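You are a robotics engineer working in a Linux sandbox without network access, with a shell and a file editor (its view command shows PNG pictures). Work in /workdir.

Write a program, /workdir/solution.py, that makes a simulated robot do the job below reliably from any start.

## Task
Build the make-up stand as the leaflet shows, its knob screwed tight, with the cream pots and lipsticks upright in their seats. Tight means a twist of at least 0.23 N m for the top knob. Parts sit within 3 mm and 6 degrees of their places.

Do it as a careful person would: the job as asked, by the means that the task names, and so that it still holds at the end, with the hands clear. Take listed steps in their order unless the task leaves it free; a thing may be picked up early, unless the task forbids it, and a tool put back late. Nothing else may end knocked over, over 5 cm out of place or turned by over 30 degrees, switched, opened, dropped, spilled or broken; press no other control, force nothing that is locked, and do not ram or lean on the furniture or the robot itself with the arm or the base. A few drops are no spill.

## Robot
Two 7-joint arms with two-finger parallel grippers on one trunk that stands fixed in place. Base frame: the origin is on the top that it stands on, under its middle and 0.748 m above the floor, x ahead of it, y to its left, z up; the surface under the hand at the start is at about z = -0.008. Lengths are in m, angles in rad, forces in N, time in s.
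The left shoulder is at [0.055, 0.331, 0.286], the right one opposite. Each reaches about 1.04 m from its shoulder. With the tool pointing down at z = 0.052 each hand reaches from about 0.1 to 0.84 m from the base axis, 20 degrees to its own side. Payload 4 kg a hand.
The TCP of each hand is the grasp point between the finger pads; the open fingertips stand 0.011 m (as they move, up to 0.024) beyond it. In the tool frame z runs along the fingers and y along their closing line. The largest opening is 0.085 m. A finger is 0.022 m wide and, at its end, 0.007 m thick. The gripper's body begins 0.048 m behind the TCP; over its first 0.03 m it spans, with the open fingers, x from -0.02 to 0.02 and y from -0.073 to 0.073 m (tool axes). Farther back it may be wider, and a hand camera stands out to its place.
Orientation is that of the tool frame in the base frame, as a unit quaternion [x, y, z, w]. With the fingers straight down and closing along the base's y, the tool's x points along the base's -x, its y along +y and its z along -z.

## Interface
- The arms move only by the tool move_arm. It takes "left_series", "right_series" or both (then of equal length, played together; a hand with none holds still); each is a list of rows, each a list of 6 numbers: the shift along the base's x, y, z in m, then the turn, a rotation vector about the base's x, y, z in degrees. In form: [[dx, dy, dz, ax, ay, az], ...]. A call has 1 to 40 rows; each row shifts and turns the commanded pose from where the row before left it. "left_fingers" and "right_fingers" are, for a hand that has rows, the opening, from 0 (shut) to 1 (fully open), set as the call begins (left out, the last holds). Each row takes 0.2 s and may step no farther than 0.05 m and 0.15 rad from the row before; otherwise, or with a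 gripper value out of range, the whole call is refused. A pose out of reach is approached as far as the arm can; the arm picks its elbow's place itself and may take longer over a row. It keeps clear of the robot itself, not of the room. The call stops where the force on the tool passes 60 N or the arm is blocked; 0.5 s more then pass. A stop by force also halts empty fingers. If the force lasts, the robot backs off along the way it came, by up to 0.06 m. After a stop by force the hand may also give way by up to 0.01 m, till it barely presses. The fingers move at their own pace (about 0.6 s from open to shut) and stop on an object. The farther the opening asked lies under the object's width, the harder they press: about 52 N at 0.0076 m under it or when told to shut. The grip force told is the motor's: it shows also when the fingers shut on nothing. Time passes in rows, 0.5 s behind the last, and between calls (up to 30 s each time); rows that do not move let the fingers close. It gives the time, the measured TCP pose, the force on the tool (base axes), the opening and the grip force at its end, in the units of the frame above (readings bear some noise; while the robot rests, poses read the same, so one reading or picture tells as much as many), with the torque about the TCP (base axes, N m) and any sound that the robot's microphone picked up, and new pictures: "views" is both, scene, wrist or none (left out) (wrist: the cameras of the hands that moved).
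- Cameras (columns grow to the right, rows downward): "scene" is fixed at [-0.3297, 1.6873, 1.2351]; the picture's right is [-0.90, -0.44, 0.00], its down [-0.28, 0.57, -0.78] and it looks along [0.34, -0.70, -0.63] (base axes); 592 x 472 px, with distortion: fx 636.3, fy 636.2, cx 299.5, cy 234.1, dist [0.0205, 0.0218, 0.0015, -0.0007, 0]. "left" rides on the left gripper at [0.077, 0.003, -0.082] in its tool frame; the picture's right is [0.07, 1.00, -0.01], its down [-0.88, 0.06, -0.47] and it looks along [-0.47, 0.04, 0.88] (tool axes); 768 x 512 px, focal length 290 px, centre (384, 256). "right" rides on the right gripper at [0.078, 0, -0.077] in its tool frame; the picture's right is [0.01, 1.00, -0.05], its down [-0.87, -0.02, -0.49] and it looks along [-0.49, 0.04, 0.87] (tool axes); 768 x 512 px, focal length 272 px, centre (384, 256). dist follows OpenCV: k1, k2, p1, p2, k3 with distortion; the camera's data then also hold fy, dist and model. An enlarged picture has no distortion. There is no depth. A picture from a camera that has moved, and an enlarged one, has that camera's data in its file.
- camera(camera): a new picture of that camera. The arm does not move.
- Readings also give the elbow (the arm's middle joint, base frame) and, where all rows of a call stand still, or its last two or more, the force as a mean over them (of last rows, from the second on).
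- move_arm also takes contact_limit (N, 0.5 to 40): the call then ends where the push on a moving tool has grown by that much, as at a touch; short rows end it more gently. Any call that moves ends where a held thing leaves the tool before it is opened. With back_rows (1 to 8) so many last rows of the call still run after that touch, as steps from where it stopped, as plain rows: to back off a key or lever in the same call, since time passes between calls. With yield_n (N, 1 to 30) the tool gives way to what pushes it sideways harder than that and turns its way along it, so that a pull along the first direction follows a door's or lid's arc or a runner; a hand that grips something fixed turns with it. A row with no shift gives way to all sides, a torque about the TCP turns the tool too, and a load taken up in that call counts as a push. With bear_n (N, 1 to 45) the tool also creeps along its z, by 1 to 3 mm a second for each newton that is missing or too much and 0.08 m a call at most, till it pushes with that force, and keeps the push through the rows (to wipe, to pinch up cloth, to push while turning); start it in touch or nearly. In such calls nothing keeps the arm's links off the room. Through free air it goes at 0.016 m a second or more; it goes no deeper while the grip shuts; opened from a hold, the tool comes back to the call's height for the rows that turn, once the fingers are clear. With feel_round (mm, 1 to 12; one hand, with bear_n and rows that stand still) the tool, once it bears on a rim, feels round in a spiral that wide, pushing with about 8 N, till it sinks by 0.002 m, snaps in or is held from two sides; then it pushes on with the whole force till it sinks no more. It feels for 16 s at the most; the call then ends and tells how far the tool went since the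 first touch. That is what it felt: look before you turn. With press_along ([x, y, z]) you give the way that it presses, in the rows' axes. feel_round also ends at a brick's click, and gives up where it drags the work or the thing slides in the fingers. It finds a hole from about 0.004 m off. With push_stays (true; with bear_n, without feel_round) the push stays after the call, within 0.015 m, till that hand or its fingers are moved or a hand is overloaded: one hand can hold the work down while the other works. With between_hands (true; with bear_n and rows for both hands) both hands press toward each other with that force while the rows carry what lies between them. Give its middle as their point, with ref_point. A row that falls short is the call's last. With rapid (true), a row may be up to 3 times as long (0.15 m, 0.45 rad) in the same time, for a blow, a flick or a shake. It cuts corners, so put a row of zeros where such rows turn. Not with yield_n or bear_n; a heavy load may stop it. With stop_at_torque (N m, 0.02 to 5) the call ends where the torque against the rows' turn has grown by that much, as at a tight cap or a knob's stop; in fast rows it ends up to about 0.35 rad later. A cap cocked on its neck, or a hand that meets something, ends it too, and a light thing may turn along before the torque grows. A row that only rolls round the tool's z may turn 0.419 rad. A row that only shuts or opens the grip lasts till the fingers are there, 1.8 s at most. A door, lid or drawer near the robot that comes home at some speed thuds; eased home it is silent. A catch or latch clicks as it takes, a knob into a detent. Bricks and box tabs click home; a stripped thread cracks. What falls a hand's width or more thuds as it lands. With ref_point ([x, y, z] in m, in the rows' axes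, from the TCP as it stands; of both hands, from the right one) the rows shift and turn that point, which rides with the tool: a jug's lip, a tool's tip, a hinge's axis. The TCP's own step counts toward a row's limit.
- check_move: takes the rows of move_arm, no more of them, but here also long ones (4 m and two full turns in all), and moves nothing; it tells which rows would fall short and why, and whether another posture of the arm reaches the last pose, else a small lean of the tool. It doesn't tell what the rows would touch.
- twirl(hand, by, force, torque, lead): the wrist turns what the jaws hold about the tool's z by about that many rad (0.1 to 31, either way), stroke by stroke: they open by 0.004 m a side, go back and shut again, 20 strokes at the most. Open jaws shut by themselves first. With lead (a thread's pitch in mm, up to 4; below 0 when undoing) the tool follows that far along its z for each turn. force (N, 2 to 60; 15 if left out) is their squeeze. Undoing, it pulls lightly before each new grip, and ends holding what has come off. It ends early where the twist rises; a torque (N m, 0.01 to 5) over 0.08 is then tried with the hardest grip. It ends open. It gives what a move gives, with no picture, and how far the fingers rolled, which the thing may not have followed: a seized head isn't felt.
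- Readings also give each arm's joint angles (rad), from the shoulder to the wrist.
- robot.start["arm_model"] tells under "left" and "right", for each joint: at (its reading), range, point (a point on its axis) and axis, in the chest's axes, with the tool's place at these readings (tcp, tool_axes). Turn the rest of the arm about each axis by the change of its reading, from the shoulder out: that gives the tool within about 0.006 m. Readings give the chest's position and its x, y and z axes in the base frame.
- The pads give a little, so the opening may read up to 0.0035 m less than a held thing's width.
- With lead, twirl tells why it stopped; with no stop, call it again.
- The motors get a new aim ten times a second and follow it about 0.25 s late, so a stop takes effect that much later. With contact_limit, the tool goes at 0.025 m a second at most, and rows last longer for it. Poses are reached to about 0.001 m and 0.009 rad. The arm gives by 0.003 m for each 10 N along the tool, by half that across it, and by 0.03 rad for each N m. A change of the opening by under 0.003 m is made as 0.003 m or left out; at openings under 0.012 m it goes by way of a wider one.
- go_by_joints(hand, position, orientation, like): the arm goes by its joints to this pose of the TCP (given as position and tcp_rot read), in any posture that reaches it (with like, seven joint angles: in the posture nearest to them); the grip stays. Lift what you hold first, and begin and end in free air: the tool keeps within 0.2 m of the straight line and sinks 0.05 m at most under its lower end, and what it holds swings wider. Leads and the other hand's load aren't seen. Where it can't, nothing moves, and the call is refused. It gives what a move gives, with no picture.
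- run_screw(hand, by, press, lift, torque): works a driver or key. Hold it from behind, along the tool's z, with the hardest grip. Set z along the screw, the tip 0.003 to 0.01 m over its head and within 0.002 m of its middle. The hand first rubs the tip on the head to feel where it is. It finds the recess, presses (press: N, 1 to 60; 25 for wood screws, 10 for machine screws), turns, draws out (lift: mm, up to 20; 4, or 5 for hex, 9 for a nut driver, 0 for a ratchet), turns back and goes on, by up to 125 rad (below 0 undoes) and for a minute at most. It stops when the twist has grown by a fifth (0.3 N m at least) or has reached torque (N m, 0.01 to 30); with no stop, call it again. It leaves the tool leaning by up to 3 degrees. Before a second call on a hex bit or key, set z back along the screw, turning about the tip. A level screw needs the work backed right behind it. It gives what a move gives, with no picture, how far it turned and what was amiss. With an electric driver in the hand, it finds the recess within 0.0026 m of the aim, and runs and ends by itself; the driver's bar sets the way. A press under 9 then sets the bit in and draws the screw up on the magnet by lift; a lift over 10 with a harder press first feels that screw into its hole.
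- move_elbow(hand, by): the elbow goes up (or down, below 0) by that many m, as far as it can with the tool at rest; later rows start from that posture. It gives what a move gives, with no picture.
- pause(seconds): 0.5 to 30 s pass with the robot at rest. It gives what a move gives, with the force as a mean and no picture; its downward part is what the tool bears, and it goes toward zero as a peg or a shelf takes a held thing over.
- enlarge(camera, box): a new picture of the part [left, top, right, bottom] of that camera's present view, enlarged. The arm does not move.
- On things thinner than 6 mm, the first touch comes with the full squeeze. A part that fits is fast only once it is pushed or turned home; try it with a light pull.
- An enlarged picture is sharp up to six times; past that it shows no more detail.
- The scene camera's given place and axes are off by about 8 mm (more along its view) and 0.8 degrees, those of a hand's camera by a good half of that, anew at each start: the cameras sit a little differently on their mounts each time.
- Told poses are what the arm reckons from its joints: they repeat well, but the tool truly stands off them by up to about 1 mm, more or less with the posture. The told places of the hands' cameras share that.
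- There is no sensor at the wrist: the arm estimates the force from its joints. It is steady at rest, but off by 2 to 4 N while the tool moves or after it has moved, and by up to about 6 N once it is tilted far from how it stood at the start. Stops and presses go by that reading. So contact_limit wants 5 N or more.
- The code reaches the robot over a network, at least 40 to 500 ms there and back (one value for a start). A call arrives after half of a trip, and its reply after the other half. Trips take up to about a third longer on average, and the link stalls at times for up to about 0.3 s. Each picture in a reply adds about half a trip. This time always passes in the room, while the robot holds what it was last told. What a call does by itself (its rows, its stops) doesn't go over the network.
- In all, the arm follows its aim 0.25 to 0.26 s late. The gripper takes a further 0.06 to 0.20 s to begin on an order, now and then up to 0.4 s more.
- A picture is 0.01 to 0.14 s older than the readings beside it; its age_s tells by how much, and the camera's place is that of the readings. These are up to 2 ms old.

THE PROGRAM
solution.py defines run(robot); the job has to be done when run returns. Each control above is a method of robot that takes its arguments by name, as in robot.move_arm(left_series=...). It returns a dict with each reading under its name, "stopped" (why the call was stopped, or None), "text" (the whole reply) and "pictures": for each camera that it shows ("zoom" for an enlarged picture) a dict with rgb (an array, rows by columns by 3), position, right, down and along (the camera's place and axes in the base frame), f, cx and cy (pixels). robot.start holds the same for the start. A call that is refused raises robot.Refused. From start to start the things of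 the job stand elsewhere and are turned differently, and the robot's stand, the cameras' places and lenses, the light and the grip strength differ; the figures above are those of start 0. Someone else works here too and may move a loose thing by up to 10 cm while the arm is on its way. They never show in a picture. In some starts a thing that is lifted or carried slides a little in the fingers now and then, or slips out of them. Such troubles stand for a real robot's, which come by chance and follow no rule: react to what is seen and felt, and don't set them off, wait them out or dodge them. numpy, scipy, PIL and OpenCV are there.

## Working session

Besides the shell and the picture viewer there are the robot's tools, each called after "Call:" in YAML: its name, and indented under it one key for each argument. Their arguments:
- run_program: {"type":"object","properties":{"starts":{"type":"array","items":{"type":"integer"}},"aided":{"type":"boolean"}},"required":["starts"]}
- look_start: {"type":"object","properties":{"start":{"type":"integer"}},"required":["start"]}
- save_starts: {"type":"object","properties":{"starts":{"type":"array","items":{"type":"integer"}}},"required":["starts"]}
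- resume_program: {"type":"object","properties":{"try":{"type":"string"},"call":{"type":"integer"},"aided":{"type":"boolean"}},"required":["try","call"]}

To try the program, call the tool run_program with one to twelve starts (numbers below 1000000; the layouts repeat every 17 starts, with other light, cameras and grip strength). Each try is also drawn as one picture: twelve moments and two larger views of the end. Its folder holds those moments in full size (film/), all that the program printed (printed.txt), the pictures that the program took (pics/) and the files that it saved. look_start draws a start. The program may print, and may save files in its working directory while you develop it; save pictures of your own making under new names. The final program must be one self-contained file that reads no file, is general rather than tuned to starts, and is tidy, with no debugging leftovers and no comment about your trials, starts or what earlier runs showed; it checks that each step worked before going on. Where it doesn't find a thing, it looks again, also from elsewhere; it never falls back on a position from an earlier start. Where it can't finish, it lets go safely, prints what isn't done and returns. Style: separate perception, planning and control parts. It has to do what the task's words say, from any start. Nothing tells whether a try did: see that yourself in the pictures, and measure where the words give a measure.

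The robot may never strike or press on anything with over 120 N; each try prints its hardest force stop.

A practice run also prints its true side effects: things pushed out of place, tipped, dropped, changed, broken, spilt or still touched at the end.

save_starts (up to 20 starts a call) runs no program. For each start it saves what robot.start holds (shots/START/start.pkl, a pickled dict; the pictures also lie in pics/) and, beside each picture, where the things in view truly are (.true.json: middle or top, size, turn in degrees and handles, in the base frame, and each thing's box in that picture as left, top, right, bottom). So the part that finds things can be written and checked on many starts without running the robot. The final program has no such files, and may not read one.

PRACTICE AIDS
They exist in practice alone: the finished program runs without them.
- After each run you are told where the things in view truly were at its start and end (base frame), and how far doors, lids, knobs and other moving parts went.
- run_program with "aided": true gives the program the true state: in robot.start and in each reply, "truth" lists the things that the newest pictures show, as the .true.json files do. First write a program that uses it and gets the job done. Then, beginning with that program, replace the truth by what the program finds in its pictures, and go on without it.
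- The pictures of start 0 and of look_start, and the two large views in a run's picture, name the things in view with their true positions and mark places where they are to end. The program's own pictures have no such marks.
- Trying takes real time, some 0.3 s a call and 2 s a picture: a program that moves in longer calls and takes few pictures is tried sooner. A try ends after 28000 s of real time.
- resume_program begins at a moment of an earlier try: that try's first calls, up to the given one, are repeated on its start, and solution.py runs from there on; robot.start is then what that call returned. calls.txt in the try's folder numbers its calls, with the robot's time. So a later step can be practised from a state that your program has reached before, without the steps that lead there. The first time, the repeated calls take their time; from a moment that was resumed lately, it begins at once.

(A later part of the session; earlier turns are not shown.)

```bash
cd /workdir && cat src/g_space.py src/e_scene.py
```

```text
# =====================================================================================
# Planning: free room, postures and routes
# =====================================================================================

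# The robot's camera mast, as rods of (one end, the other, radius).
MAST = [((0, 0, 0), (0, 0, 0.03), 0.053), ((-0.1, 0, 0.08), (0.045, 0, 0.08), 0.033), ((0, 0, 0.09), (-0.27, 0, 1.09), 0.028)]


class Space:
    """The room left free by what stands on the table, known or not, and by rods that stand for the robot.

    It is kept as maps of the greatest height within several distances of each spot.
    """

    STEP, UNIT = Room.STEP / 2, 0.1 * MM
    RINGS = np.array([0, 1, 2, 3, 4, 6, 8, 10, 13, 16, 20, 25, 31, 38, 46])

    def __init__(self, room, things, rods=()):
        self.level, self.rods = room.level, list(rods)
        self.maps = self._room_maps(room, room.changes).copy()
        for thing in things:
            low, patch = self._thing_maps(thing.shape, thing.pose.tobytes())
            window = self.maps[low[0]:, low[1]:][:len(patch), :patch.shape[1]]
            np.maximum(window, patch[:len(window), :window.shape[1]], out=window)

    @classmethod
    def _spread(cls, heights):
        maps = [np.int16(heights / cls.UNIT)]
        for inner, ring in zip(cls.RINGS, cls.RINGS[1:]):
            source, more = (maps[0], ring) if ring <= 4 else (maps[-1], ring - inner)
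            maps.append(cv2.dilate(source, np.uint8(np.hypot(*np.mgrid[-more:more + 1, -more:more + 1]) <= more + 0.3)))
        return cv2.merge(maps)

    @classmethod
    @functools.lru_cache(1)
    def _room_maps(cls, room, _changes):
        return cls._spread((room.heights() + np.float32(room.level)).repeat(2, 0).repeat(2, 1))

    @classmethod
    @functools.lru_cache(100)
    def _thing_maps(cls, shape, pose_bytes):
        """The first cell of a window round a thing, and the maps within it."""
        frame = np.frombuffer(pose_bytes).reshape(4, 4)
        cells = (apply(frame, shape.corners)[:, :2] - Room.CORNER) / cls.STEP
        low = np.maximum(cells.min(0).astype(int) - cls.RINGS[-1], 0)
        heights = np.full(np.ptp(cells, axis=0).astype(int) + 2 * cls.RINGS[-1] + 2, -1.0)
        for solid in shape.solids:
            corners = apply(frame, solid.corners)
            covered = np.argwhere(fill(np.zeros(heights.shape, np.uint8), (corners[:, :2] - Room.CORNER) / cls.STEP - low, 1))
            if tilt_of(frame) < 3 * DEG:
                spots = np.c_[(covered + low) * cls.STEP + Room.CORNER, np.full(len(covered), corners[:, 2].mean())]
                covered = covered[solid.distance(apply(inverse(frame), spots)) < 0]
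            np.maximum.at(heights, tuple(covered.T), corners[:, 2].max())
        return low, cls._spread(heights)

    def with_rods(self, rods):
        space = copy.copy(self)
        space.rods = self.rods + list(rods)
        return space

    def tops(self, points):
        """The greatest height within each of the rings round the points."""
        cells = np.clip(((points[..., :2] - Room.CORNER) / self.STEP).round(), 0, np.array(self.maps.shape[:2]) - 1).astype(int)
        return self.maps[cells[..., 0], cells[..., 1]] * np.float32(self.UNIT)

    def top_within(self, points, distance):
        return self.tops(points)[..., min(np.searchsorted(self.RINGS * self.STEP, distance), len(self.RINGS) - 1)]

    def clearance(self, centres, radii):
        """The least gap that each set of balls leaves."""
        above = np.maximum(np.float32(centres[..., 2:]) - self.tops(centres), 0)
        gaps = np.sqrt((above ** 2 + np.float32(np.r_[0, self.RINGS[:-1] + 0.5] * self.STEP) ** 2).min(-1))
        for start, end, radius in self.rods:
            along, away = np.subtract(end, start), centres - start
            share = np.clip(away @ along / (along @ along), 0, 1)
            gaps = np.minimum(gaps, norm(away - share[..., None] * along) - radius)
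        return (gaps - radii).min(-1)

    def hand_clearance(self, tools, balls):
        return self.clearance(balls[:, :3] @ tools[:, :3, :3].transpose(0, 2, 1) + tools[:, None, :3, 3], balls[:, 3])


def crowding(gaps, least, ample):
    """A cost that grows from nothing at an ample gap to one at the least, and is endless below that."""
    return np.where(gaps < least, np.inf, np.clip((ample - gaps) / (ample - least), 0, 1) ** 2)


class Reach:
    """Where an arm can go in a space with a hand and load that are given as balls."""

    SWIVELS = (0, 0.35, -0.35, 0.7, -0.7)
    LEAST_MARGINS = np.array([0.15, 0.06, 0.15, 0.05, 0.15, 0.06, 0.2])
    RUNG, CEILING = 0.04, 0.5
    ABOVE_POST, ABOVE_PARTS = 0.19, 0.085

    def __init__(self, kinematics, space, balls):
        self.kinematics, self.space, self.balls = kinematics, space, balls

    def _arm_clearance(self, places):
        shoulder, elbow, wrist = self.kinematics.shoulder, places[:, None, 3], places[:, None, 5]
        upper = shoulder + np.linspace(0.5, 1, 5)[:, None] * (elbow - shoulder)
        lower = elbow + np.linspace(0.15, 1, 6)[:, None] * (wrist - elbow)
        return self.space.clearance(np.concatenate([upper, lower], axis=1), 0.068)

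    def clearance(self, joints):
        tools, places, _ = self.kinematics.forward(joints)
        return np.minimum(self._arm_clearance(places), self.space.hand_clearance(tools, self.balls))

    def _strain(self, joints):
        """A cost for being near the joints' limits, a stretched elbow or wrist, or obstacles with the arm."""
        return crowding(self.kinematics.margins(joints), self.LEAST_MARGINS, self.LEAST_MARGINS + 0.25).sum(1) + \
            crowding(joints[:, 3], 0.3, 0.7) + crowding(np.abs(joints[:, 5]), 0.15, 0.4) + \
            crowding(self._arm_clearance(self.kinematics.forward(joints)[1]), 0.012, 0.04)

    def postures(self, targets, rise=0.0, least=MM):
        """The best posture for each tool pose from which the tool can also go up by rise, and its cost."""
        room = 2 * crowding(self.space.hand_clearance(targets, self.balls), least, least + 0.012)
        joints, costs = np.zeros((len(targets), 7)), np.full(len(targets), np.inf)
        for swivel in self.SWIVELS:
            index = np.flatnonzero(room + abs(swivel) < costs)
            if not len(index):
                continue
            low, reached = self.kinematics.solve(targets[index], swivel)
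            cost = room[index] + abs(swivel) + np.where(reached, self._strain(low), np.inf)
            if rise:
                high, reached = self.kinematics.follow(low, raised(targets[index], rise), 5)
                cost += np.where(reached & (np.abs(high - low).max(1) < 1.2), self._strain(high) / 2, np.inf)
            better = cost < costs[index]
            joints[index[better]], costs[index[better]] = low[better], cost[better]
        return joints, costs

    def straight(self, joints, shift, least=MM):
        """The posture after a straight move of the tool, or None if the arm cannot make it."""
        tool, joints = self.kinematics.forward(joints[None])[0], joints[None]
        least = min(least, self.clearance(joints)[0] - MM)
        for share in np.linspace(0, 1, math.ceil(norm(shift) / 0.02) + 1)[1:]:
            joints, reached = self.kinematics.follow(joints, shifted(tool, share * shift), 2)
            if not reached[0] or self.kinematics.margins(joints).min() < 0.02 or joints[0, 3] < 0.2 or \
                    self.clearance(joints)[0] < least:
                return None
        return joints[0]

    def _ladder(self, joints):
        """The posture and those straight above it."""
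        rungs = [joints]
        for _ in np.arange(self.kinematics.forward(joints[None])[0][0, 2, 3] + self.RUNG, self.CEILING, self.RUNG):
            higher = self.straight(rungs[-1], self.RUNG * UP)
            if higher is None:
                break
            rungs.append(higher)
        return rungs

    def _margins(self, joints, least, floor=ABOVE_PARTS):
        """How much clearer and higher the postures are than a swing needs, which stays above what may have been moved."""
        tools = self.kinematics.forward(joints)[0]
        lowest = (tools[:, 2, :3] @ self.balls[:, :3].T + tools[:, 2, 3:] - self.balls[:, 3]).min(1)
        return np.minimum(lowest - self.space.level - floor, self.clearance(joints) - least)

    def _free(self, start, end, *needs):
        """Whether a swing is free. From an end that is short of margin it has to lead to more."""
        path = np.linspace(start, end, 4 * int(np.abs(end - start).max() / 0.2) + 5)
        for part in (path[::4], path):
            margins, places = self._margins(part, *needs), self.kinematics.forward(part)[0][:, :3, 3]
            excused = np.min([margins[i] - MM + 0.2 * norm(places - places[i]) for i in (0, -1)], axis=0)
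            if (margins < np.minimum(excused, 0)).any():
                return False
        return True

    def route(self, start, end, rest):
        """Postures that lead from above start to above end by turning the joints evenly, or None."""
        ups, downs = self._ladder(start), self._ladder(end)
        for needs in ((0.022, self.ABOVE_POST), (0.022, self.ABOVE_PARTS), (0.008, self.ABOVE_PARTS)):
            firsts, lasts = (np.flatnonzero(self._margins(np.array(rungs), *needs) > 0) for rungs in (ups, downs))
            for first, last in sorted(itertools.product(firsts, lasts), key=sum):
                if self._free(ups[first], downs[last], *needs):
                    return [ups[first], downs[last]]
        return self._detour(ups[-1], downs[-1], rest)

    def _detour(self, start, end, rest):
        """A route by way of postures that are scattered round and between its ends and the arm's rest, or None."""
        chance, corners = np.random.default_rng(0), np.array([start, end, rest])
        scattered = np.vstack([(chance.dirichlet([0.5] * 3, (150, 7)) * corners.T).sum(-1),
                               corners.repeat(50, 0) + chance.normal(0, 0.2, (150, 7))])
        scattered = scattered[self._strain(scattered) < np.inf]
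        for least in (0.012, 0.004):
            stops = scattered[self._margins(scattered, least) > 0]
            firsts, lasts = ([home] + [stop for stop in stops[np.argsort(norm(stops - home))[:60:2]] if self._free(home, stop, least)]
                             for home in (start, end))
            ways = [[start, first, last, end] for first, last in itertools.product(firsts, lasts)]
            for way in sorted(ways, key=lambda way: np.abs(np.diff(way, axis=0)).max(1).sum())[:200]:
                if self._free(way[1], way[2], least):
                    return way
        return None


def arm_rods(kinematics, joints):
    """An arm at a posture, as rods."""
    tool, places, _ = (value[0] for value in kinematics.forward(joints[None]))
    palm, camera, tips = apply(tool, [(0, 0, -0.07), (0.07, 0, -0.125), (0, 0, -0.01)])
    return [(kinematics.shoulder, places[3], 0.075), (places[3], places[5], 0.068), (places[5], palm, 0.075),
            (palm, camera, 0.055), (palm, tips, 0.05)]


# =====================================================================================
# Perception: what is known of the work place
# =====================================================================================

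class Place:
    """Where a part belongs, in the foot's frame, and on which part.

    entry is how far above that it meets the stand first; proud is how far above that it rests until screwed down.
    """

    def __init__(self, kind, frame, carrier=None, entry=0.0, proud=0.0):
        self.kind, self.frame, self.carrier, self.entry, self.proud = kind, frame, carrier, entry, proud


def leaflet_steps(shapes, u):
    """The places that each step of the leaflet fills."""
    foot = Place("foot", pose())

    def on_post(kind, height, proud=0.0):
        return Place(kind, pose(UP * height * u), foot, (STUD_TOP - height) * u, proud * u)

    def on_tier(kind, tier, frames, entry):
        return [Place(kind, tier.frame @ frame, tier, (entry - TIER_FLOOR) * u) for frame in frames]

    large, small = on_post("large tier", FOOT_TOP), on_post("small tier", FOOT_TOP + HUB_TOP + SLEEVE_TOP)
    return [[foot], [large],
            on_tier("long divider", large, shapes["large tier"].slots, HUB_TOP),
            on_tier("pot", large, shapes["large tier"].seats, 11.5),
            [on_post("sleeve", FOOT_TOP + HUB_TOP)], [small],
            on_tier("short divider", small, shapes["small tier"].slots, HUB_TOP),
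            [on_post("knob", FOOT_TOP + 2 * HUB_TOP + SLEEVE_TOP, proud=7.0)],
            on_tier("lipstick", small, shapes["small tier"].seats, 19.5)]


class Scene:
    """The room, the loose parts, and the stand with the places on it that are filled."""

    def __init__(self, room, scale):
        self.room, self.unit, self.shapes = room, scale * MM, kit_shapes(scale)
        self.steps = leaflet_steps(self.shapes, self.unit)
        self.places = [place for step in self.steps for place in step]
        self.knob_place = next(place for place in self.places if place.proud)
        self.loose, self.racks, self.filled, self.last_seen = [], [], [], []
        self.post = Place("post", pose(), entry=STUD_TOP * self.unit)
        self.stand, self.post_yaw, self.stand_sure = pose(), 0.0, False

    def part_at(self, place):
        return Thing(place.kind, self.shapes[place.kind], self.stand @ place.frame)

    def goal(self, place):
        return raised(self.part_at(place).pose, place.proud)

    def sits_well(self, thing, place):
        """Whether a thing is at its place. It cannot be deeper than that, however it may seem."""
        goal = thing.at(self.goal(place))
        off = np.maximum(thing.middle - goal.middle, [-1, -1, -1.5 * MM])
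        return norm(off) < 3 * MM and abs(thing.middle[2] - goal.middle[2]) < 4 * MM and \
            any(gap(thing.pose, like)[1] < 6 * DEG for like in goal.pose @ like_turns(thing.shape.symmetry or 180))

    def open_places(self):
        """What is still to be filled of the first step that is not done."""
        return next(filter(None, ([place for place in step if place not in self.filled] for step in self.steps)), [])

    def built(self, but=None):
        return [self.part_at(place) for place in self.filled if place is not but]

    def things(self):
        return self.loose + self.racks + self.built()

    def near(self, thing):
        """The other things that may hide some of a thing."""
        return [other for other in self.things() if other is not thing and
                norm(other.middle - thing.middle) < other.shape.bound + thing.shape.bound + 0.1]

    def stock(self, kind):
        return [thing for thing in self.loose if thing.kind == kind]

    def missing(self, loads):
        """How many parts of each kind are neither built in, nor held, nor known to be somewhere."""
        return Counter(place.kind for place in self.places if place not in self.filled) - \
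            Counter(thing.kind for thing in self.loose + loads)

    def take_in(self, thing):
        """Adds a part. The rack under a divider is of the table's colour, so it is assumed rather than seen."""
        for place in self.open_places() if self.filled else []:
            if place.kind == thing.kind and self.sits_well(thing, place):
                return self.filled.append(place)
        self.loose.append(thing)
        self.room.explain(thing.corners)
        if "divider" in thing.kind and not thing.tipped and not self.filled:
            thing.pose = raised(thing.pose, max(self.room.level + 4 * MM - thing.pose[2, 3], 0))
            self.racks.append(Thing("rack", self.shapes["rack"], upright(*thing.middle[:2], self.room.level, yaw_of(thing.pose))))
            self.room.explain(self.racks[-1].corners)

    def lose(self, things):
        self.loose = [thing for thing in self.loose if thing not in things]
        self.last_seen += things

    def settled(self, thing):
        """The thing resting squarely on the table, if it seems to. A divider does so only on its face."""
        axes = thing.pose[:3, :3]
        if norm(axes[2] - axes[2].round()) > 10 * DEG or ("divider" in thing.kind and abs(axes[2, 1]) < 0.5):
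            return thing
        axes = rot(np.cross(axes @ axes[2].round(), UP)) @ axes
        resting = thing.at(pose((*thing.middle[:2], self.room.level)) @ thing.shape.resting(axes))
        return resting if thing.middle[2] < resting.middle[2] + 5 * MM else thing

    def anchors(self, place):
        """The built parts that tell where a place is: its tier, or else the topmost disc and the post."""
        if place.carrier.kind != "foot":
            return [place.carrier]
        return [[other for other in self.filled if other.kind in DISC_RADII][-1]] + [self.post] * (self.knob_place not in self.filled)

    def telling_corners(self, anchor):
        """The corners of as much of a built part as needs to be seen."""
        corners = self.part_at(anchor).corners
        return corners[corners[:, 2] > self.stand[2, 3] + 0.1] if anchor is self.post else corners

    def sight_stand(self, anchor, place, view, turns=None):
        """Moves the stand to where a view shows a built part, most exactly at a place. Tells whether it shows it.

        turns are angles by which it may have turned. The post shows its turn only from straight above.
        """
        part, turnable = self.part_at(anchor), "tier" in anchor.kind or (anchor is self.post and turns)
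        others = self.built(but=self.places[0] if anchor is self.post else anchor) + self.loose
        doubt, reach = [0.003, 0.003, 0.001, 0.004, 0.004], 6 * MM
        if anchor is self.post:
            part, doubt, reach = part.at(upright(*part.pose[:3, 3], self.post_yaw)), [0.001, 0.001, 0.0001, 0.0005, 0.0005], 3 * MM
        start = slide(turned(part, (turns or (-3, 0, 3)) if turnable else [0]), view, others, reach)
        fit = Fit(start, [view], [*doubt, 0.05 if turnable else 0.0005], others, reach / 2, spacing=fine_spacing(part))
        shot("stand", view, part, fit, others)  #dev
        if fit.quality > 0.55:
            frame, point = fit.pose @ inverse(anchor.frame), place.frame[:3, 3] + UP * place.entry
            self.stand = upright(*apply(frame, point), yaw_of(frame)) @ pose(-point)
            self.post_yaw = yaw_of(frame) if anchor is self.post else self.post_yaw
        self.stand_sure = fit.quality > 0.55 or (anchor is self.post and (not turns or fit.count < 40))
        return self.stand_sure

    def supposing(self, **changes):
        other = copy.copy(self)
        vars(other).update(changes)
        return other
```

```bash
cd /workdir && cat src/h_plan.py
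```

```text
# =====================================================================================
# Planning: grasps, transfers, views and the building site
# =====================================================================================

HOVER = 0.07  # how far above a grip the hand stops to look
LOOKING_WIDTH = 0.014  # an opening at which the fingers hide little
STRADDLING_WIDTH, STRADDLING_WAY = 0.016, 0.035  # the opening at which, and the way by which, they go over a divider


class Hold:
    """A way to grip a part: tool poses in its frame, one for each lean, that take the fingers down to a point.

    The point is given for the part at the pose rest. From there the fingers go on by plunge, perhaps to the table.
    """

    def __init__(self, lowest, yaw, width, leans, beyond=8 * MM, cost=0.0, rest=np.eye(4), plunge=0.0):
        leans = np.array(leans) * DEG
        self.width, self.opening, self.plunge = width, max(width + 0.008, LOOKING_WIDTH), plunge
        self.costs = cost + leans ** 2
        pads = [pose(lowest + UP * (beyond * math.cos(lean) + 0.011 * abs(math.sin(lean))), tool_axes(yaw, lean)) for lean in leans]
        self.grasps = inverse(rest) @ pads @ pose(UP * (beyond - finger_reach(width)))

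    def withdrawn(self, tool, thing, by):
        """A tool that grips a thing, drawn up in the plane of its pads till the fingertips are that far from it."""
        way = unit(UP - tool[:3, 1] * tool[2, 1])
        tips = apply(tool, [(side, 0, finger_reach(self.width)) for side in (-0.011, 0.011)])
        return shifted(tool, way * ((thing.corners @ way).max() - (tips @ way).min() + by))


def holds(thing, u):
    """The ways to grip a part."""
    kind, shape = thing.kind, thing.shape

    def up_to(lean):
        return range(-lean, lean + 1, 10)

    def by_top(depth, lean, axes=UPRIGHT, **more):
        _, width, height = np.ptp(shape.corners @ axes.T, axis=0)
        return Hold(UP * max(height - depth * u, 4 * MM), 0, width, up_to(lean), rest=shape.resting(axes), **more)

    if kind == "foot":
        return [Hold(UP * (POST_TOP - 25) * u, 0, 2 * shape.solids[1].half[1], up_to(40))]
    if "tier" in kind:
        rim, lowest, small = shape.radius - TIER_WALL * u / 2, TIER_FLOOR * u + 2.5 * MM, kind == "small tier"
        ways = [Hold(heading(turn * DEG) * rim + UP * lowest, (turn + side) * DEG, TIER_WALL * u, up_to(10 if small else 20), beyond=4 * MM)
                for turn in (17, 73) for side in (-90, 90)]
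        return ways + [Hold(UP * (HUB_TOP - 8.3) * u, 0, 2 * HUB_HALF * u, up_to(10), beyond=3 * MM, cost=3)] * small
    if "divider" in kind:
        usual = by_top(18 if kind == "long divider" else 16, 40, beyond=6 * MM)
        others = [by_top(16, 50, axes, cost=0.5) for axes in (ON_SIDE, ON_HEAD)] + [by_top(0, 50, ON_FACE, cost=0.5, plunge=3.7 * MM)]
    else:
        usual = by_top({"pot": 24, "knob": 17, "lipstick": 26, "sleeve": 18}[kind], 50, beyond=7 * MM)
        others = [by_top(30, 50, axes, cost=0.5) for axes in (ON_SIDE, ON_HEAD)] + [by_top(shape.half[0] / u + 4, 50, ON_SIDE, cost=1.5)]
    return [usual] + others * thing.tipped


def viewing_poses(mount, point, leans, ranges, yaws=range(0, 360, 30)):
    """Tool poses that show a point in the part of the picture that the fingers leave free. Lean 0 looks straight down."""
    aside = 10 * DEG
    sight = np.array([-math.sin(aside), 0, math.cos(aside)])
    return np.array([pose(point, tool_axes(yaw * DEG, lean * DEG - aside)) @ pose(-mount[:3, 3] - distance * sight)
                     for yaw in yaws for lean in leans for distance in ranges])


def resting_poses(shape, axes, spot):
    """The poses in which a part may be put down on a spot with these axes, turned in any way."""
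    span = 360 // (shape.symmetry or 8) if axes is UPRIGHT else 360
    return [upright(*spot, yaw * DEG) @ shape.resting(axes) for yaw in range(0, span, 45)]


Option = namedtuple("Option", "cost arm tool joints")
Transfer = namedtuple("Transfer", "cost arm thing hold grasp joints")
NO_TRANSFER = Transfer(np.inf, *[None] * 5)


def by_cost(choices):
    """Those of the choices that are possible, the cheapest first."""
    return sorted((choice for choice in choices if choice.cost < np.inf), key=lambda choice: choice.cost)


def effort(joints, others):
    return 0.3 * np.abs(joints - others).max(-1)


class Planner:
    """Chooses arms, grasps and postures. One arm works at a time while the other rests out of its way.

    variety is how much chance adds to the costs, so that what has failed is not done again in just the same way.
    It also lets the fingers go into tighter places.
    """

    def __init__(self, arms):
        self.arms, self.variety, self.chance = arms, 0.0, np.random.default_rng(0)
        self.trunk = MAST + [(arm.kinematics.shoulder * [1, 1, 0], arm.kinematics.shoulder, 0.062) for arm in arms]

    def space(self, scene, but=None):
        return Space(scene.room, [thing for thing in scene.things() if thing is not but], self.trunk)

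    def other(self, arm):
        return self.arms[arm is self.arms[0]]

    def reach(self, arm, space, balls, other_joints=None):
        other = self.other(arm)
        rods = arm_rods(other.kinematics, other.rest if other_joints is None else other_joints)
        return Reach(arm.kinematics, space.with_rods(rods), balls)

    def start_cost(self, arm, joints):
        """What it takes to get an arm to these postures, and the other one out of its way."""
        other = self.other(arm)
        return effort(joints, arm.joints) + effort(other.joints, other.rest) + self.variety * self.chance.random(joints.shape[:-1])

    def options(self, arm, space, tools, balls, rise=0.0, least=MM):
        """An option for each tool pose, of endless cost if the arm cannot take it."""
        joints, costs = self.reach(arm, space, balls).postures(tools, rise, least)
        return [Option(cost, arm, *rest) for cost, *rest in zip(costs + self.start_cost(arm, joints), tools, joints)]

    def rests(self, arm, space):
        """Options for an arm to wait high up, drawn in and turned outward."""
        shoulder = arm.kinematics.shoulder
        sides = [(side * DEG, yaw * DEG) for side in range(-90, 91, 30) for yaw in (-90, 0, 90)]
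        tools = np.array([pose(shoulder + heading(side) * 0.28 + UP * 0.17, tool_axes(side + yaw)) for side, yaw in sides])
        joints, costs = self.reach(arm, space, hand_balls(0.06), self.other(arm).joints).postures(tools, least=0.025)
        costs += [abs(side - math.copysign(1, shoulder[1])) + 0.1 * abs(yaw) + min(self.variety, 1) * self.chance.random() for side, yaw in sides]
        return by_cost(Option(cost, arm, *rest) for cost, *rest in zip(costs, tools, joints))

    def looks(self, space, point, leans, ranges, arms):
        """Options to look at a point with an empty hand."""
        return by_cost(option for arm in arms for option in self.options(
            arm, space, viewing_poses(arm.mount, point, leans, ranges), hand_balls(LOOKING_WIDTH), least=0.025))

    def side_looks(self, scene, holder):
        """Options for the other hand to look at a load along the line in which the fingers close on it."""
        arm, held = self.other(holder), holder.held
        space = self.space(scene).with_rods(arm_rods(holder.kinematics, holder.joints))
        screens, options = scene.near(held) + holder.outlook(holder.pose).screens[:1], []
        for option in self.looks(space, held.middle, (35, 50, 65), (0.25, 0.35, 0.45), [arm]):
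            view = arm.outlook(option.tool)
            worth = abs(unit(held.middle - view.eye) @ holder.pose[:3, 1]) * in_sight(held.corners, view, screens).mean()
            options.append(option._replace(cost=option.cost + 6 * crowding(worth, 0.15, 0.9)))
        return by_cost(options)

    def overviews(self, scene, interest, visited, radius, inset):
        """The options to look down on each new spot that is within radius of one of interest, and by inset within the table."""
        spots = np.mgrid[-0.2:0.9:0.05, -1:1.05:0.05].reshape(2, -1).T
        apart, away = (np.min([np.full(len(spots), np.inf)] + [norm(spots - point[:2]) for point in points], axis=0)
                       for points in (visited, interest))
        costs = away + sum(0.3 * norm(spots - point) for point in visited[-1:])
        space, inside = self.space(scene), np.array([cv2.pointPolygonTest(scene.room.border, tuple(spot), True) for spot in spots])
        for index in sorted(np.flatnonzero((apart > 0.13) & (away < radius) & (inside > inset)), key=costs.__getitem__):
            arms = [arm for arm in self.arms if norm(spots[index] - arm.kinematics.shoulder[:2]) < 0.75]
            yield self.looks(space, np.r_[spots[index], scene.room.level], [0], [0.53, 0.44], [arm for arm in arms if not arm.load] or arms)

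    def grips(self, arm, space, hold, frame, symmetry, rise):
        """Postures and costs for gripping a part at a pose, indexed by the hold's lean and by the part's like turns."""
        tools = frame @ like_turns(symmetry) @ hold.grasps[:, None]
        least = MM * (1 - min(2 * self.variety, 2.5))
        joints, costs = self.reach(arm, space, hand_balls(hold.opening)).postures(tools.reshape(-1, 4, 4), rise, least)
        slope = 2 * crowding(1 - np.abs(tools[..., 2, 1]), 0.1, 0.85)
        return joints.reshape(*tools.shape[:2], 7), costs.reshape(tools.shape[:2]) + slope

    def transfers(self, scene, things, goals, rise):
        """For each of the things, the best transfer to each of the goals."""
        table, placings = [[NO_TRANSFER] * len(goals) for _ in things], {}
        for row, thing in zip(table, things):
            space, symmetry = self.space(scene, but=thing), thing.shape.symmetry
            for arm, hold in itertools.product(self.arms, holds(thing, scene.unit)):
                picks, pick_costs = self.grips(arm, space, hold, thing.pose, symmetry, HOVER)
                pick_costs = pick_costs + hold.costs[:, None] + self.start_cost(arm, picks)
                for column, goal in enumerate(goals if pick_costs.min() < np.inf else []):
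                    key = arm, hold.grasps.tobytes(), column
                    if key not in placings:
                        placings[key] = self.grips(arm, space, hold, goal, symmetry, rise)
                    puts, put_costs = placings[key]
                    costs = pick_costs[:, :, None] + put_costs[:, None] + effort(picks[:, :, None], puts[:, None])
                    lean, turn, _ = np.unravel_index(costs.argmin(), costs.shape)
                    if costs.min() < row[column].cost:
                        grasp = like_turns(symmetry)[turn] @ hold.grasps[lean]
                        row[column] = Transfer(costs.min(), arm, thing, hold, grasp, picks[lean, turn])
        return table

    def can_grip(self, scene, transfer):
        """Whether the grip of a transfer is possible with its thing where that is now."""
        tool, balls = transfer.thing.pose @ transfer.grasp, hand_balls(transfer.hold.opening)
        return bool(by_cost(self.options(transfer.arm, self.space(scene, but=transfer.thing), tool[None], balls, least=-3 * MM)))

    def pairings(self, scene, places):
        """Loose parts matched to places of one step, as (transfer, place), the cheapest first."""
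        things = scene.stock(places[0].kind)
        goals = [scene.goal(place) for place in places]
        table = self.transfers(scene, things, goals, max(places[0].entry + 0.03, HOVER))
        costs = np.reshape([[min(transfer.cost, 99) for transfer in row] for row in table], (len(things), len(places)))
        pairs = [(table[row][column], places[column]) for row, column in zip(*linear_sum_assignment(costs))]
        return sorted((pair for pair in pairs if pair[0].cost < np.inf), key=lambda pair: pair[0].cost)

    def free_spots(self, scene, radius, near):
        """Spots among the kit with bare table to a radius round them, the nearest to a point first."""
        level, space = scene.room.level, self.space(scene)
        spots = np.mgrid[0.16:0.66:0.03, -0.75:0.76:0.03, level:level + 1].reshape(3, -1).T
        ring = [0.6 * radius * heading(turn * 45 * DEG) for turn in range(8)]
        spots = spots[space.top_within(spots[:, None] + ring, 0.35 * radius + 0.03).max(1) < level + 0.004]
        away = norm(spots - scene.stand[:3, 3]) - radius
        spots = spots[(away > scene.shapes["large tier"].radius + 0.05) & (away < 0.4)]
        awkward = np.min([np.abs(norm((spots - arm.kinematics.shoulder)[:, :2]) - 0.45) for arm in self.arms], axis=0)
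        cramped, chosen = space.top_within(spots, 0.08) > level + 0.1, [near]
        for spot in spots[np.argsort(norm((spots - near)[:, :2]) + 2 * np.maximum(awkward - 0.08, 0) + 0.3 * cramped)]:
            chosen += [spot] if all(norm(spot - other) > 0.08 for other in chosen) else []
        return chosen[1:13]

    def staging(self, scene, things, places=()):
        """A transfer of one of the things to a free spot, and that goal; or None.

        From there it can be taken to one of the places. Failing that, a tipped thing is set as upright as it can be.
        """
        for thing in things:
            without = scene.supposing(loose=[other for other in scene.loose if other is not thing])
            spots, makeshifts = self.free_spots(scene, thing.shape.radius, thing.middle), []
            for axes in [UPRIGHT] + [ON_SIDE, ON_FACE] * thing.tipped:
                for spot in spots:
                    goals, ends = resting_poses(thing.shape, axes, spot), [scene.goal(place) for place in places]
                    ends += [] if axes is UPRIGHT else resting_poses(thing.shape, UPRIGHT, spot)
                    moves = [move for move in zip(self.transfers(scene, [thing], goals, HOVER)[0], goals) if move[0].cost < np.inf]
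                    onward = self.transfers(without, [thing.at(goal) for _, goal in moves], ends, HOVER)
                    costs = [move[0].cost + min((transfer.cost for transfer in row), default=0) for move, row in zip(moves, onward)]
                    if min(costs, default=np.inf) < np.inf:
                        return moves[np.argmin(costs)]
                    makeshifts += moves * thing.tipped
                if makeshifts:
                    return min(makeshifts, key=lambda move: move[0].cost)
        return None

    def shove(self, scene, thing):
        """Options for shut fingers to come down behind or on a thing, and a shift that slides it into the open; or None."""
        space, core, balls = self.space(scene, but=thing), apply(thing.pose, thing.shape.core), hand_balls(0.0)

        def room(shifts):
            return min((other.distance(core + np.reshape(shifts, (-1, 1, 3))).min() for other in scene.near(thing)), default=1)

        choices = []
        for turn in np.radians(range(0, 360, 15)):
            shifts = np.linspace(0, 0.06, 7)[:, None] * heading(turn)
            if room(shifts) < min(room(shifts[0]), 0) - MM:
                continue
            behind, aside, below = ((thing.corners - thing.middle) @ rot_z(turn)).min(0)
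            gain = self.grippable(scene.supposing(loose=[other for other in scene.loose if other is not thing]),
                                  thing.at(shifted(thing.pose, shifts[5]))) + 20 * min(room(shifts[5]), 0.05)
            for ahead, side in itertools.product((behind - 0.016, -0.2 * behind, -0.6 * behind), (0, 0.6, -0.6)):
                lowest = thing.middle + rot_z(turn) @ [ahead, side * aside, below + 1.5 * MM]
                tools = np.vstack([Hold(lowest, turn + yaw * DEG, 0.0, (-30, 0, 30), beyond=0).grasps for yaw in range(0, 360, 90)])
                tools = tools[np.all([space.hand_clearance(shifted(tools, shift), balls) > 0 for shift in shifts], axis=0)]
                if len(tools) and (ahead < 0 or norm((core - lowest)[:, :2]).min() < 8 * MM):
                    options = by_cost(option._replace(cost=option.cost + norm(option.tool[:2, 2])) for arm in self.arms
                                      for option in self.options(arm, space, tools, balls, HOVER, 0))
                    choices += [(option.cost + abs(side) - 2 * gain, options, shifts[-1]) for option in options[:1]]
        return min(choices, key=lambda choice: choice[0])[1:] if choices else None

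    def screwing(self, scene):
        """Options for one hand to straddle a long divider and for the other to turn the knob, or None."""
        knob = scene.part_at(scene.knob_place)
        hold = holds(knob, scene.unit)[0]
        space, choices = self.space(scene.supposing(filled=[place for place in scene.filled if not place.proud])), []
        for turner in self.arms:
            tools = knob.pose @ like_turns(0) @ hold.grasps[hold.costs.argmin()]
            turning = by_cost(self.options(turner, space, tools, hand_balls(hold.opening), HOVER))
            if not turning or space.hand_clearance(tools, hand_balls(hold.opening)).min() < MM:
                continue
            start = min(turning, key=lambda option: abs(option.joints[6]) + option.cost)
            axis = start.tool[:3, 3] + np.outer([0.05, 0.11, 0.17, 0.3], UP)
            swept = space.with_rods([(axis[0], axis[1], 0.08), (axis[2], axis[3], 0.125)])
            tools = np.array([scene.part_at(place).pose @ pose(np.array([30, 0, 33]) * scene.unit, tool_axes(side, lean * math.cos(side)))
                              @ pose(-0.017 * UP) for place in scene.filled if place.kind == "long divider"
                              for side in (0, math.pi) for lean in np.radians([40, 50, 60, 70])])
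            holder = self.other(turner)
            joints, costs = self.reach(holder, swept, hand_balls(STRADDLING_WIDTH), start.joints).postures(
                tools @ pose(-STRADDLING_WAY * UP), 0.04)
            reached = holder.kinematics.follow(joints, tools)[1]
            choices += [(option.cost + start.cost, option, start) for option in by_cost(
                Option(cost, holder, *rest) for cost, *rest in zip(np.where(reached, costs, np.inf), tools, joints))]
        return min(choices, key=lambda choice: choice[0])[1:] if choices else None

    @staticmethod
    def in_the_way(scene, stand):
        """The loose things that have to go before the stand can be built at a pose."""
        def gap_to(thing):
            return norm((thing.corners - stand[:3, 3])[:, :2]).min()

        radii = {"large tier": scene.shapes["foot"].radius, "foot": -1}
        return [thing for thing in scene.loose + scene.racks if
                gap_to(thing) < radii.get(thing.kind, scene.shapes["large tier"].radius) + 0.012]

    def extra_moves(self, scene, stand, most):
        """How many moves beyond the leaflet's it takes to build the stand at a pose, if fewer than most."""
        cleared = self.in_the_way(scene, stand)
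        extra = len(cleared)
        scene = scene.supposing(stand=stand, filled=scene.steps[0],
                                loose=[thing for thing in scene.loose if thing not in cleared and thing.kind != "foot"])
        for places in scene.steps[1:]:
            kind, served = places[0].kind, [place for _, place in self.pairings(scene, places)]
            extra += (len(scene.stock(kind)) - len(served)) * (3 if "divider" in kind else 1.2)
            scene = scene.supposing(filled=scene.filled + places, loose=[thing for thing in scene.loose if thing.kind != kind])
            if extra >= most or not all(self.grippable(scene, scene.part_at(place)) for place in places if place not in served) or \
                    (places[0].proud and not self.screwing(scene)):
                note("site fails at", kind, extra, len(served))  #dev
                return np.inf
        return extra

    def grippable(self, scene, thing):
        space = self.space(scene, but=thing)
        return any(self.grips(arm, space, hold, thing.pose, thing.shape.symmetry, HOVER)[1].min() < np.inf
                   for arm in self.arms for hold in holds(thing, scene.unit))

    def shut_in(self, scene):
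        """The loose parts that can be gripped now, but no longer when the stand has grown up to their step."""
        def at_its_step(thing):
            last = max(index for index, place in enumerate(scene.places) if place.kind == thing.kind)
            return scene.supposing(filled=scene.places[:last + 1], loose=[], stand=shifted(
                scene.stand, 5 * MM * unit((thing.middle - scene.stand[:3, 3]) * [1, 1, 0])))

        return [thing for thing in scene.loose if thing.shape.radius < 0.025 and not self.grippable(at_its_step(thing), thing)
                and self.grippable(scene, thing)]

    def hindrances(self, scene, things):
        """The loose parts next to those of the things that cannot be gripped for such parts, the nearest first."""
        hemmed_in = [thing for thing in things if not self.grippable(scene, thing) and self.grippable(scene.supposing(loose=[]), thing)]
        return [other for thing in hemmed_in for other in sorted(scene.near(thing), key=lambda other: other.distance(thing.corners).min())
                if other in scene.loose]

    def site(self, scene, foot):
        """The pose at which to build the stand: where the foot is, unless another saves work."""
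        def clutter(stand):
            return sum(1 if thing.shape.radius < 0.025 else 99 for thing in self.in_the_way(scene, stand))

        best = foot.pose
        least = self.extra_moves(scene, best, 20) if clutter(best) < 20 else np.inf
        if least <= 1:
            return best
        level = scene.room.level
        spots = np.mgrid[0.24:0.55:0.02, -0.5:0.51:0.02, level:level + 1].reshape(3, -1).T
        spots = spots[self.space(scene.supposing(loose=[], racks=[])).top_within(spots, 0.09) < level + 0.004]
        strain = np.max([np.abs(norm((spots - arm.kinematics.shoulder)[:, :2]) - 0.46) for arm in self.arms], axis=0)
        ranks = np.array([clutter(pose(spot)) for spot in spots]) + 10 * strain + norm(spots - foot.pose[:3, 3])
        tried = []
        for spot in spots[[index for index in np.argsort(ranks) if ranks[index] < 20]]:
            if len(tried) >= 10 or any(norm(spot - other) < 0.05 for other in tried) or clutter(pose(spot)) + 1 >= least:
                continue
            tried.append(spot)
            cleared = self.in_the_way(scene, pose(spot))
            bare = scene.supposing(loose=[thing for thing in scene.loose if thing not in cleared])
            for stand in (upright(*spot, yaw * DEG) for yaw in (0, 45)):
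                if clutter(stand) + 1 < least and self.transfers(bare, [foot], [stand], HOVER)[0][0].cost < np.inf:
                    extra = 1 + self.extra_moves(scene, stand, min(least - 1, 20))
                    note("site", spot, yaw_of(stand), extra)  #dev
                    best, least = (stand, extra) if extra < least else (best, least)
        return best
```

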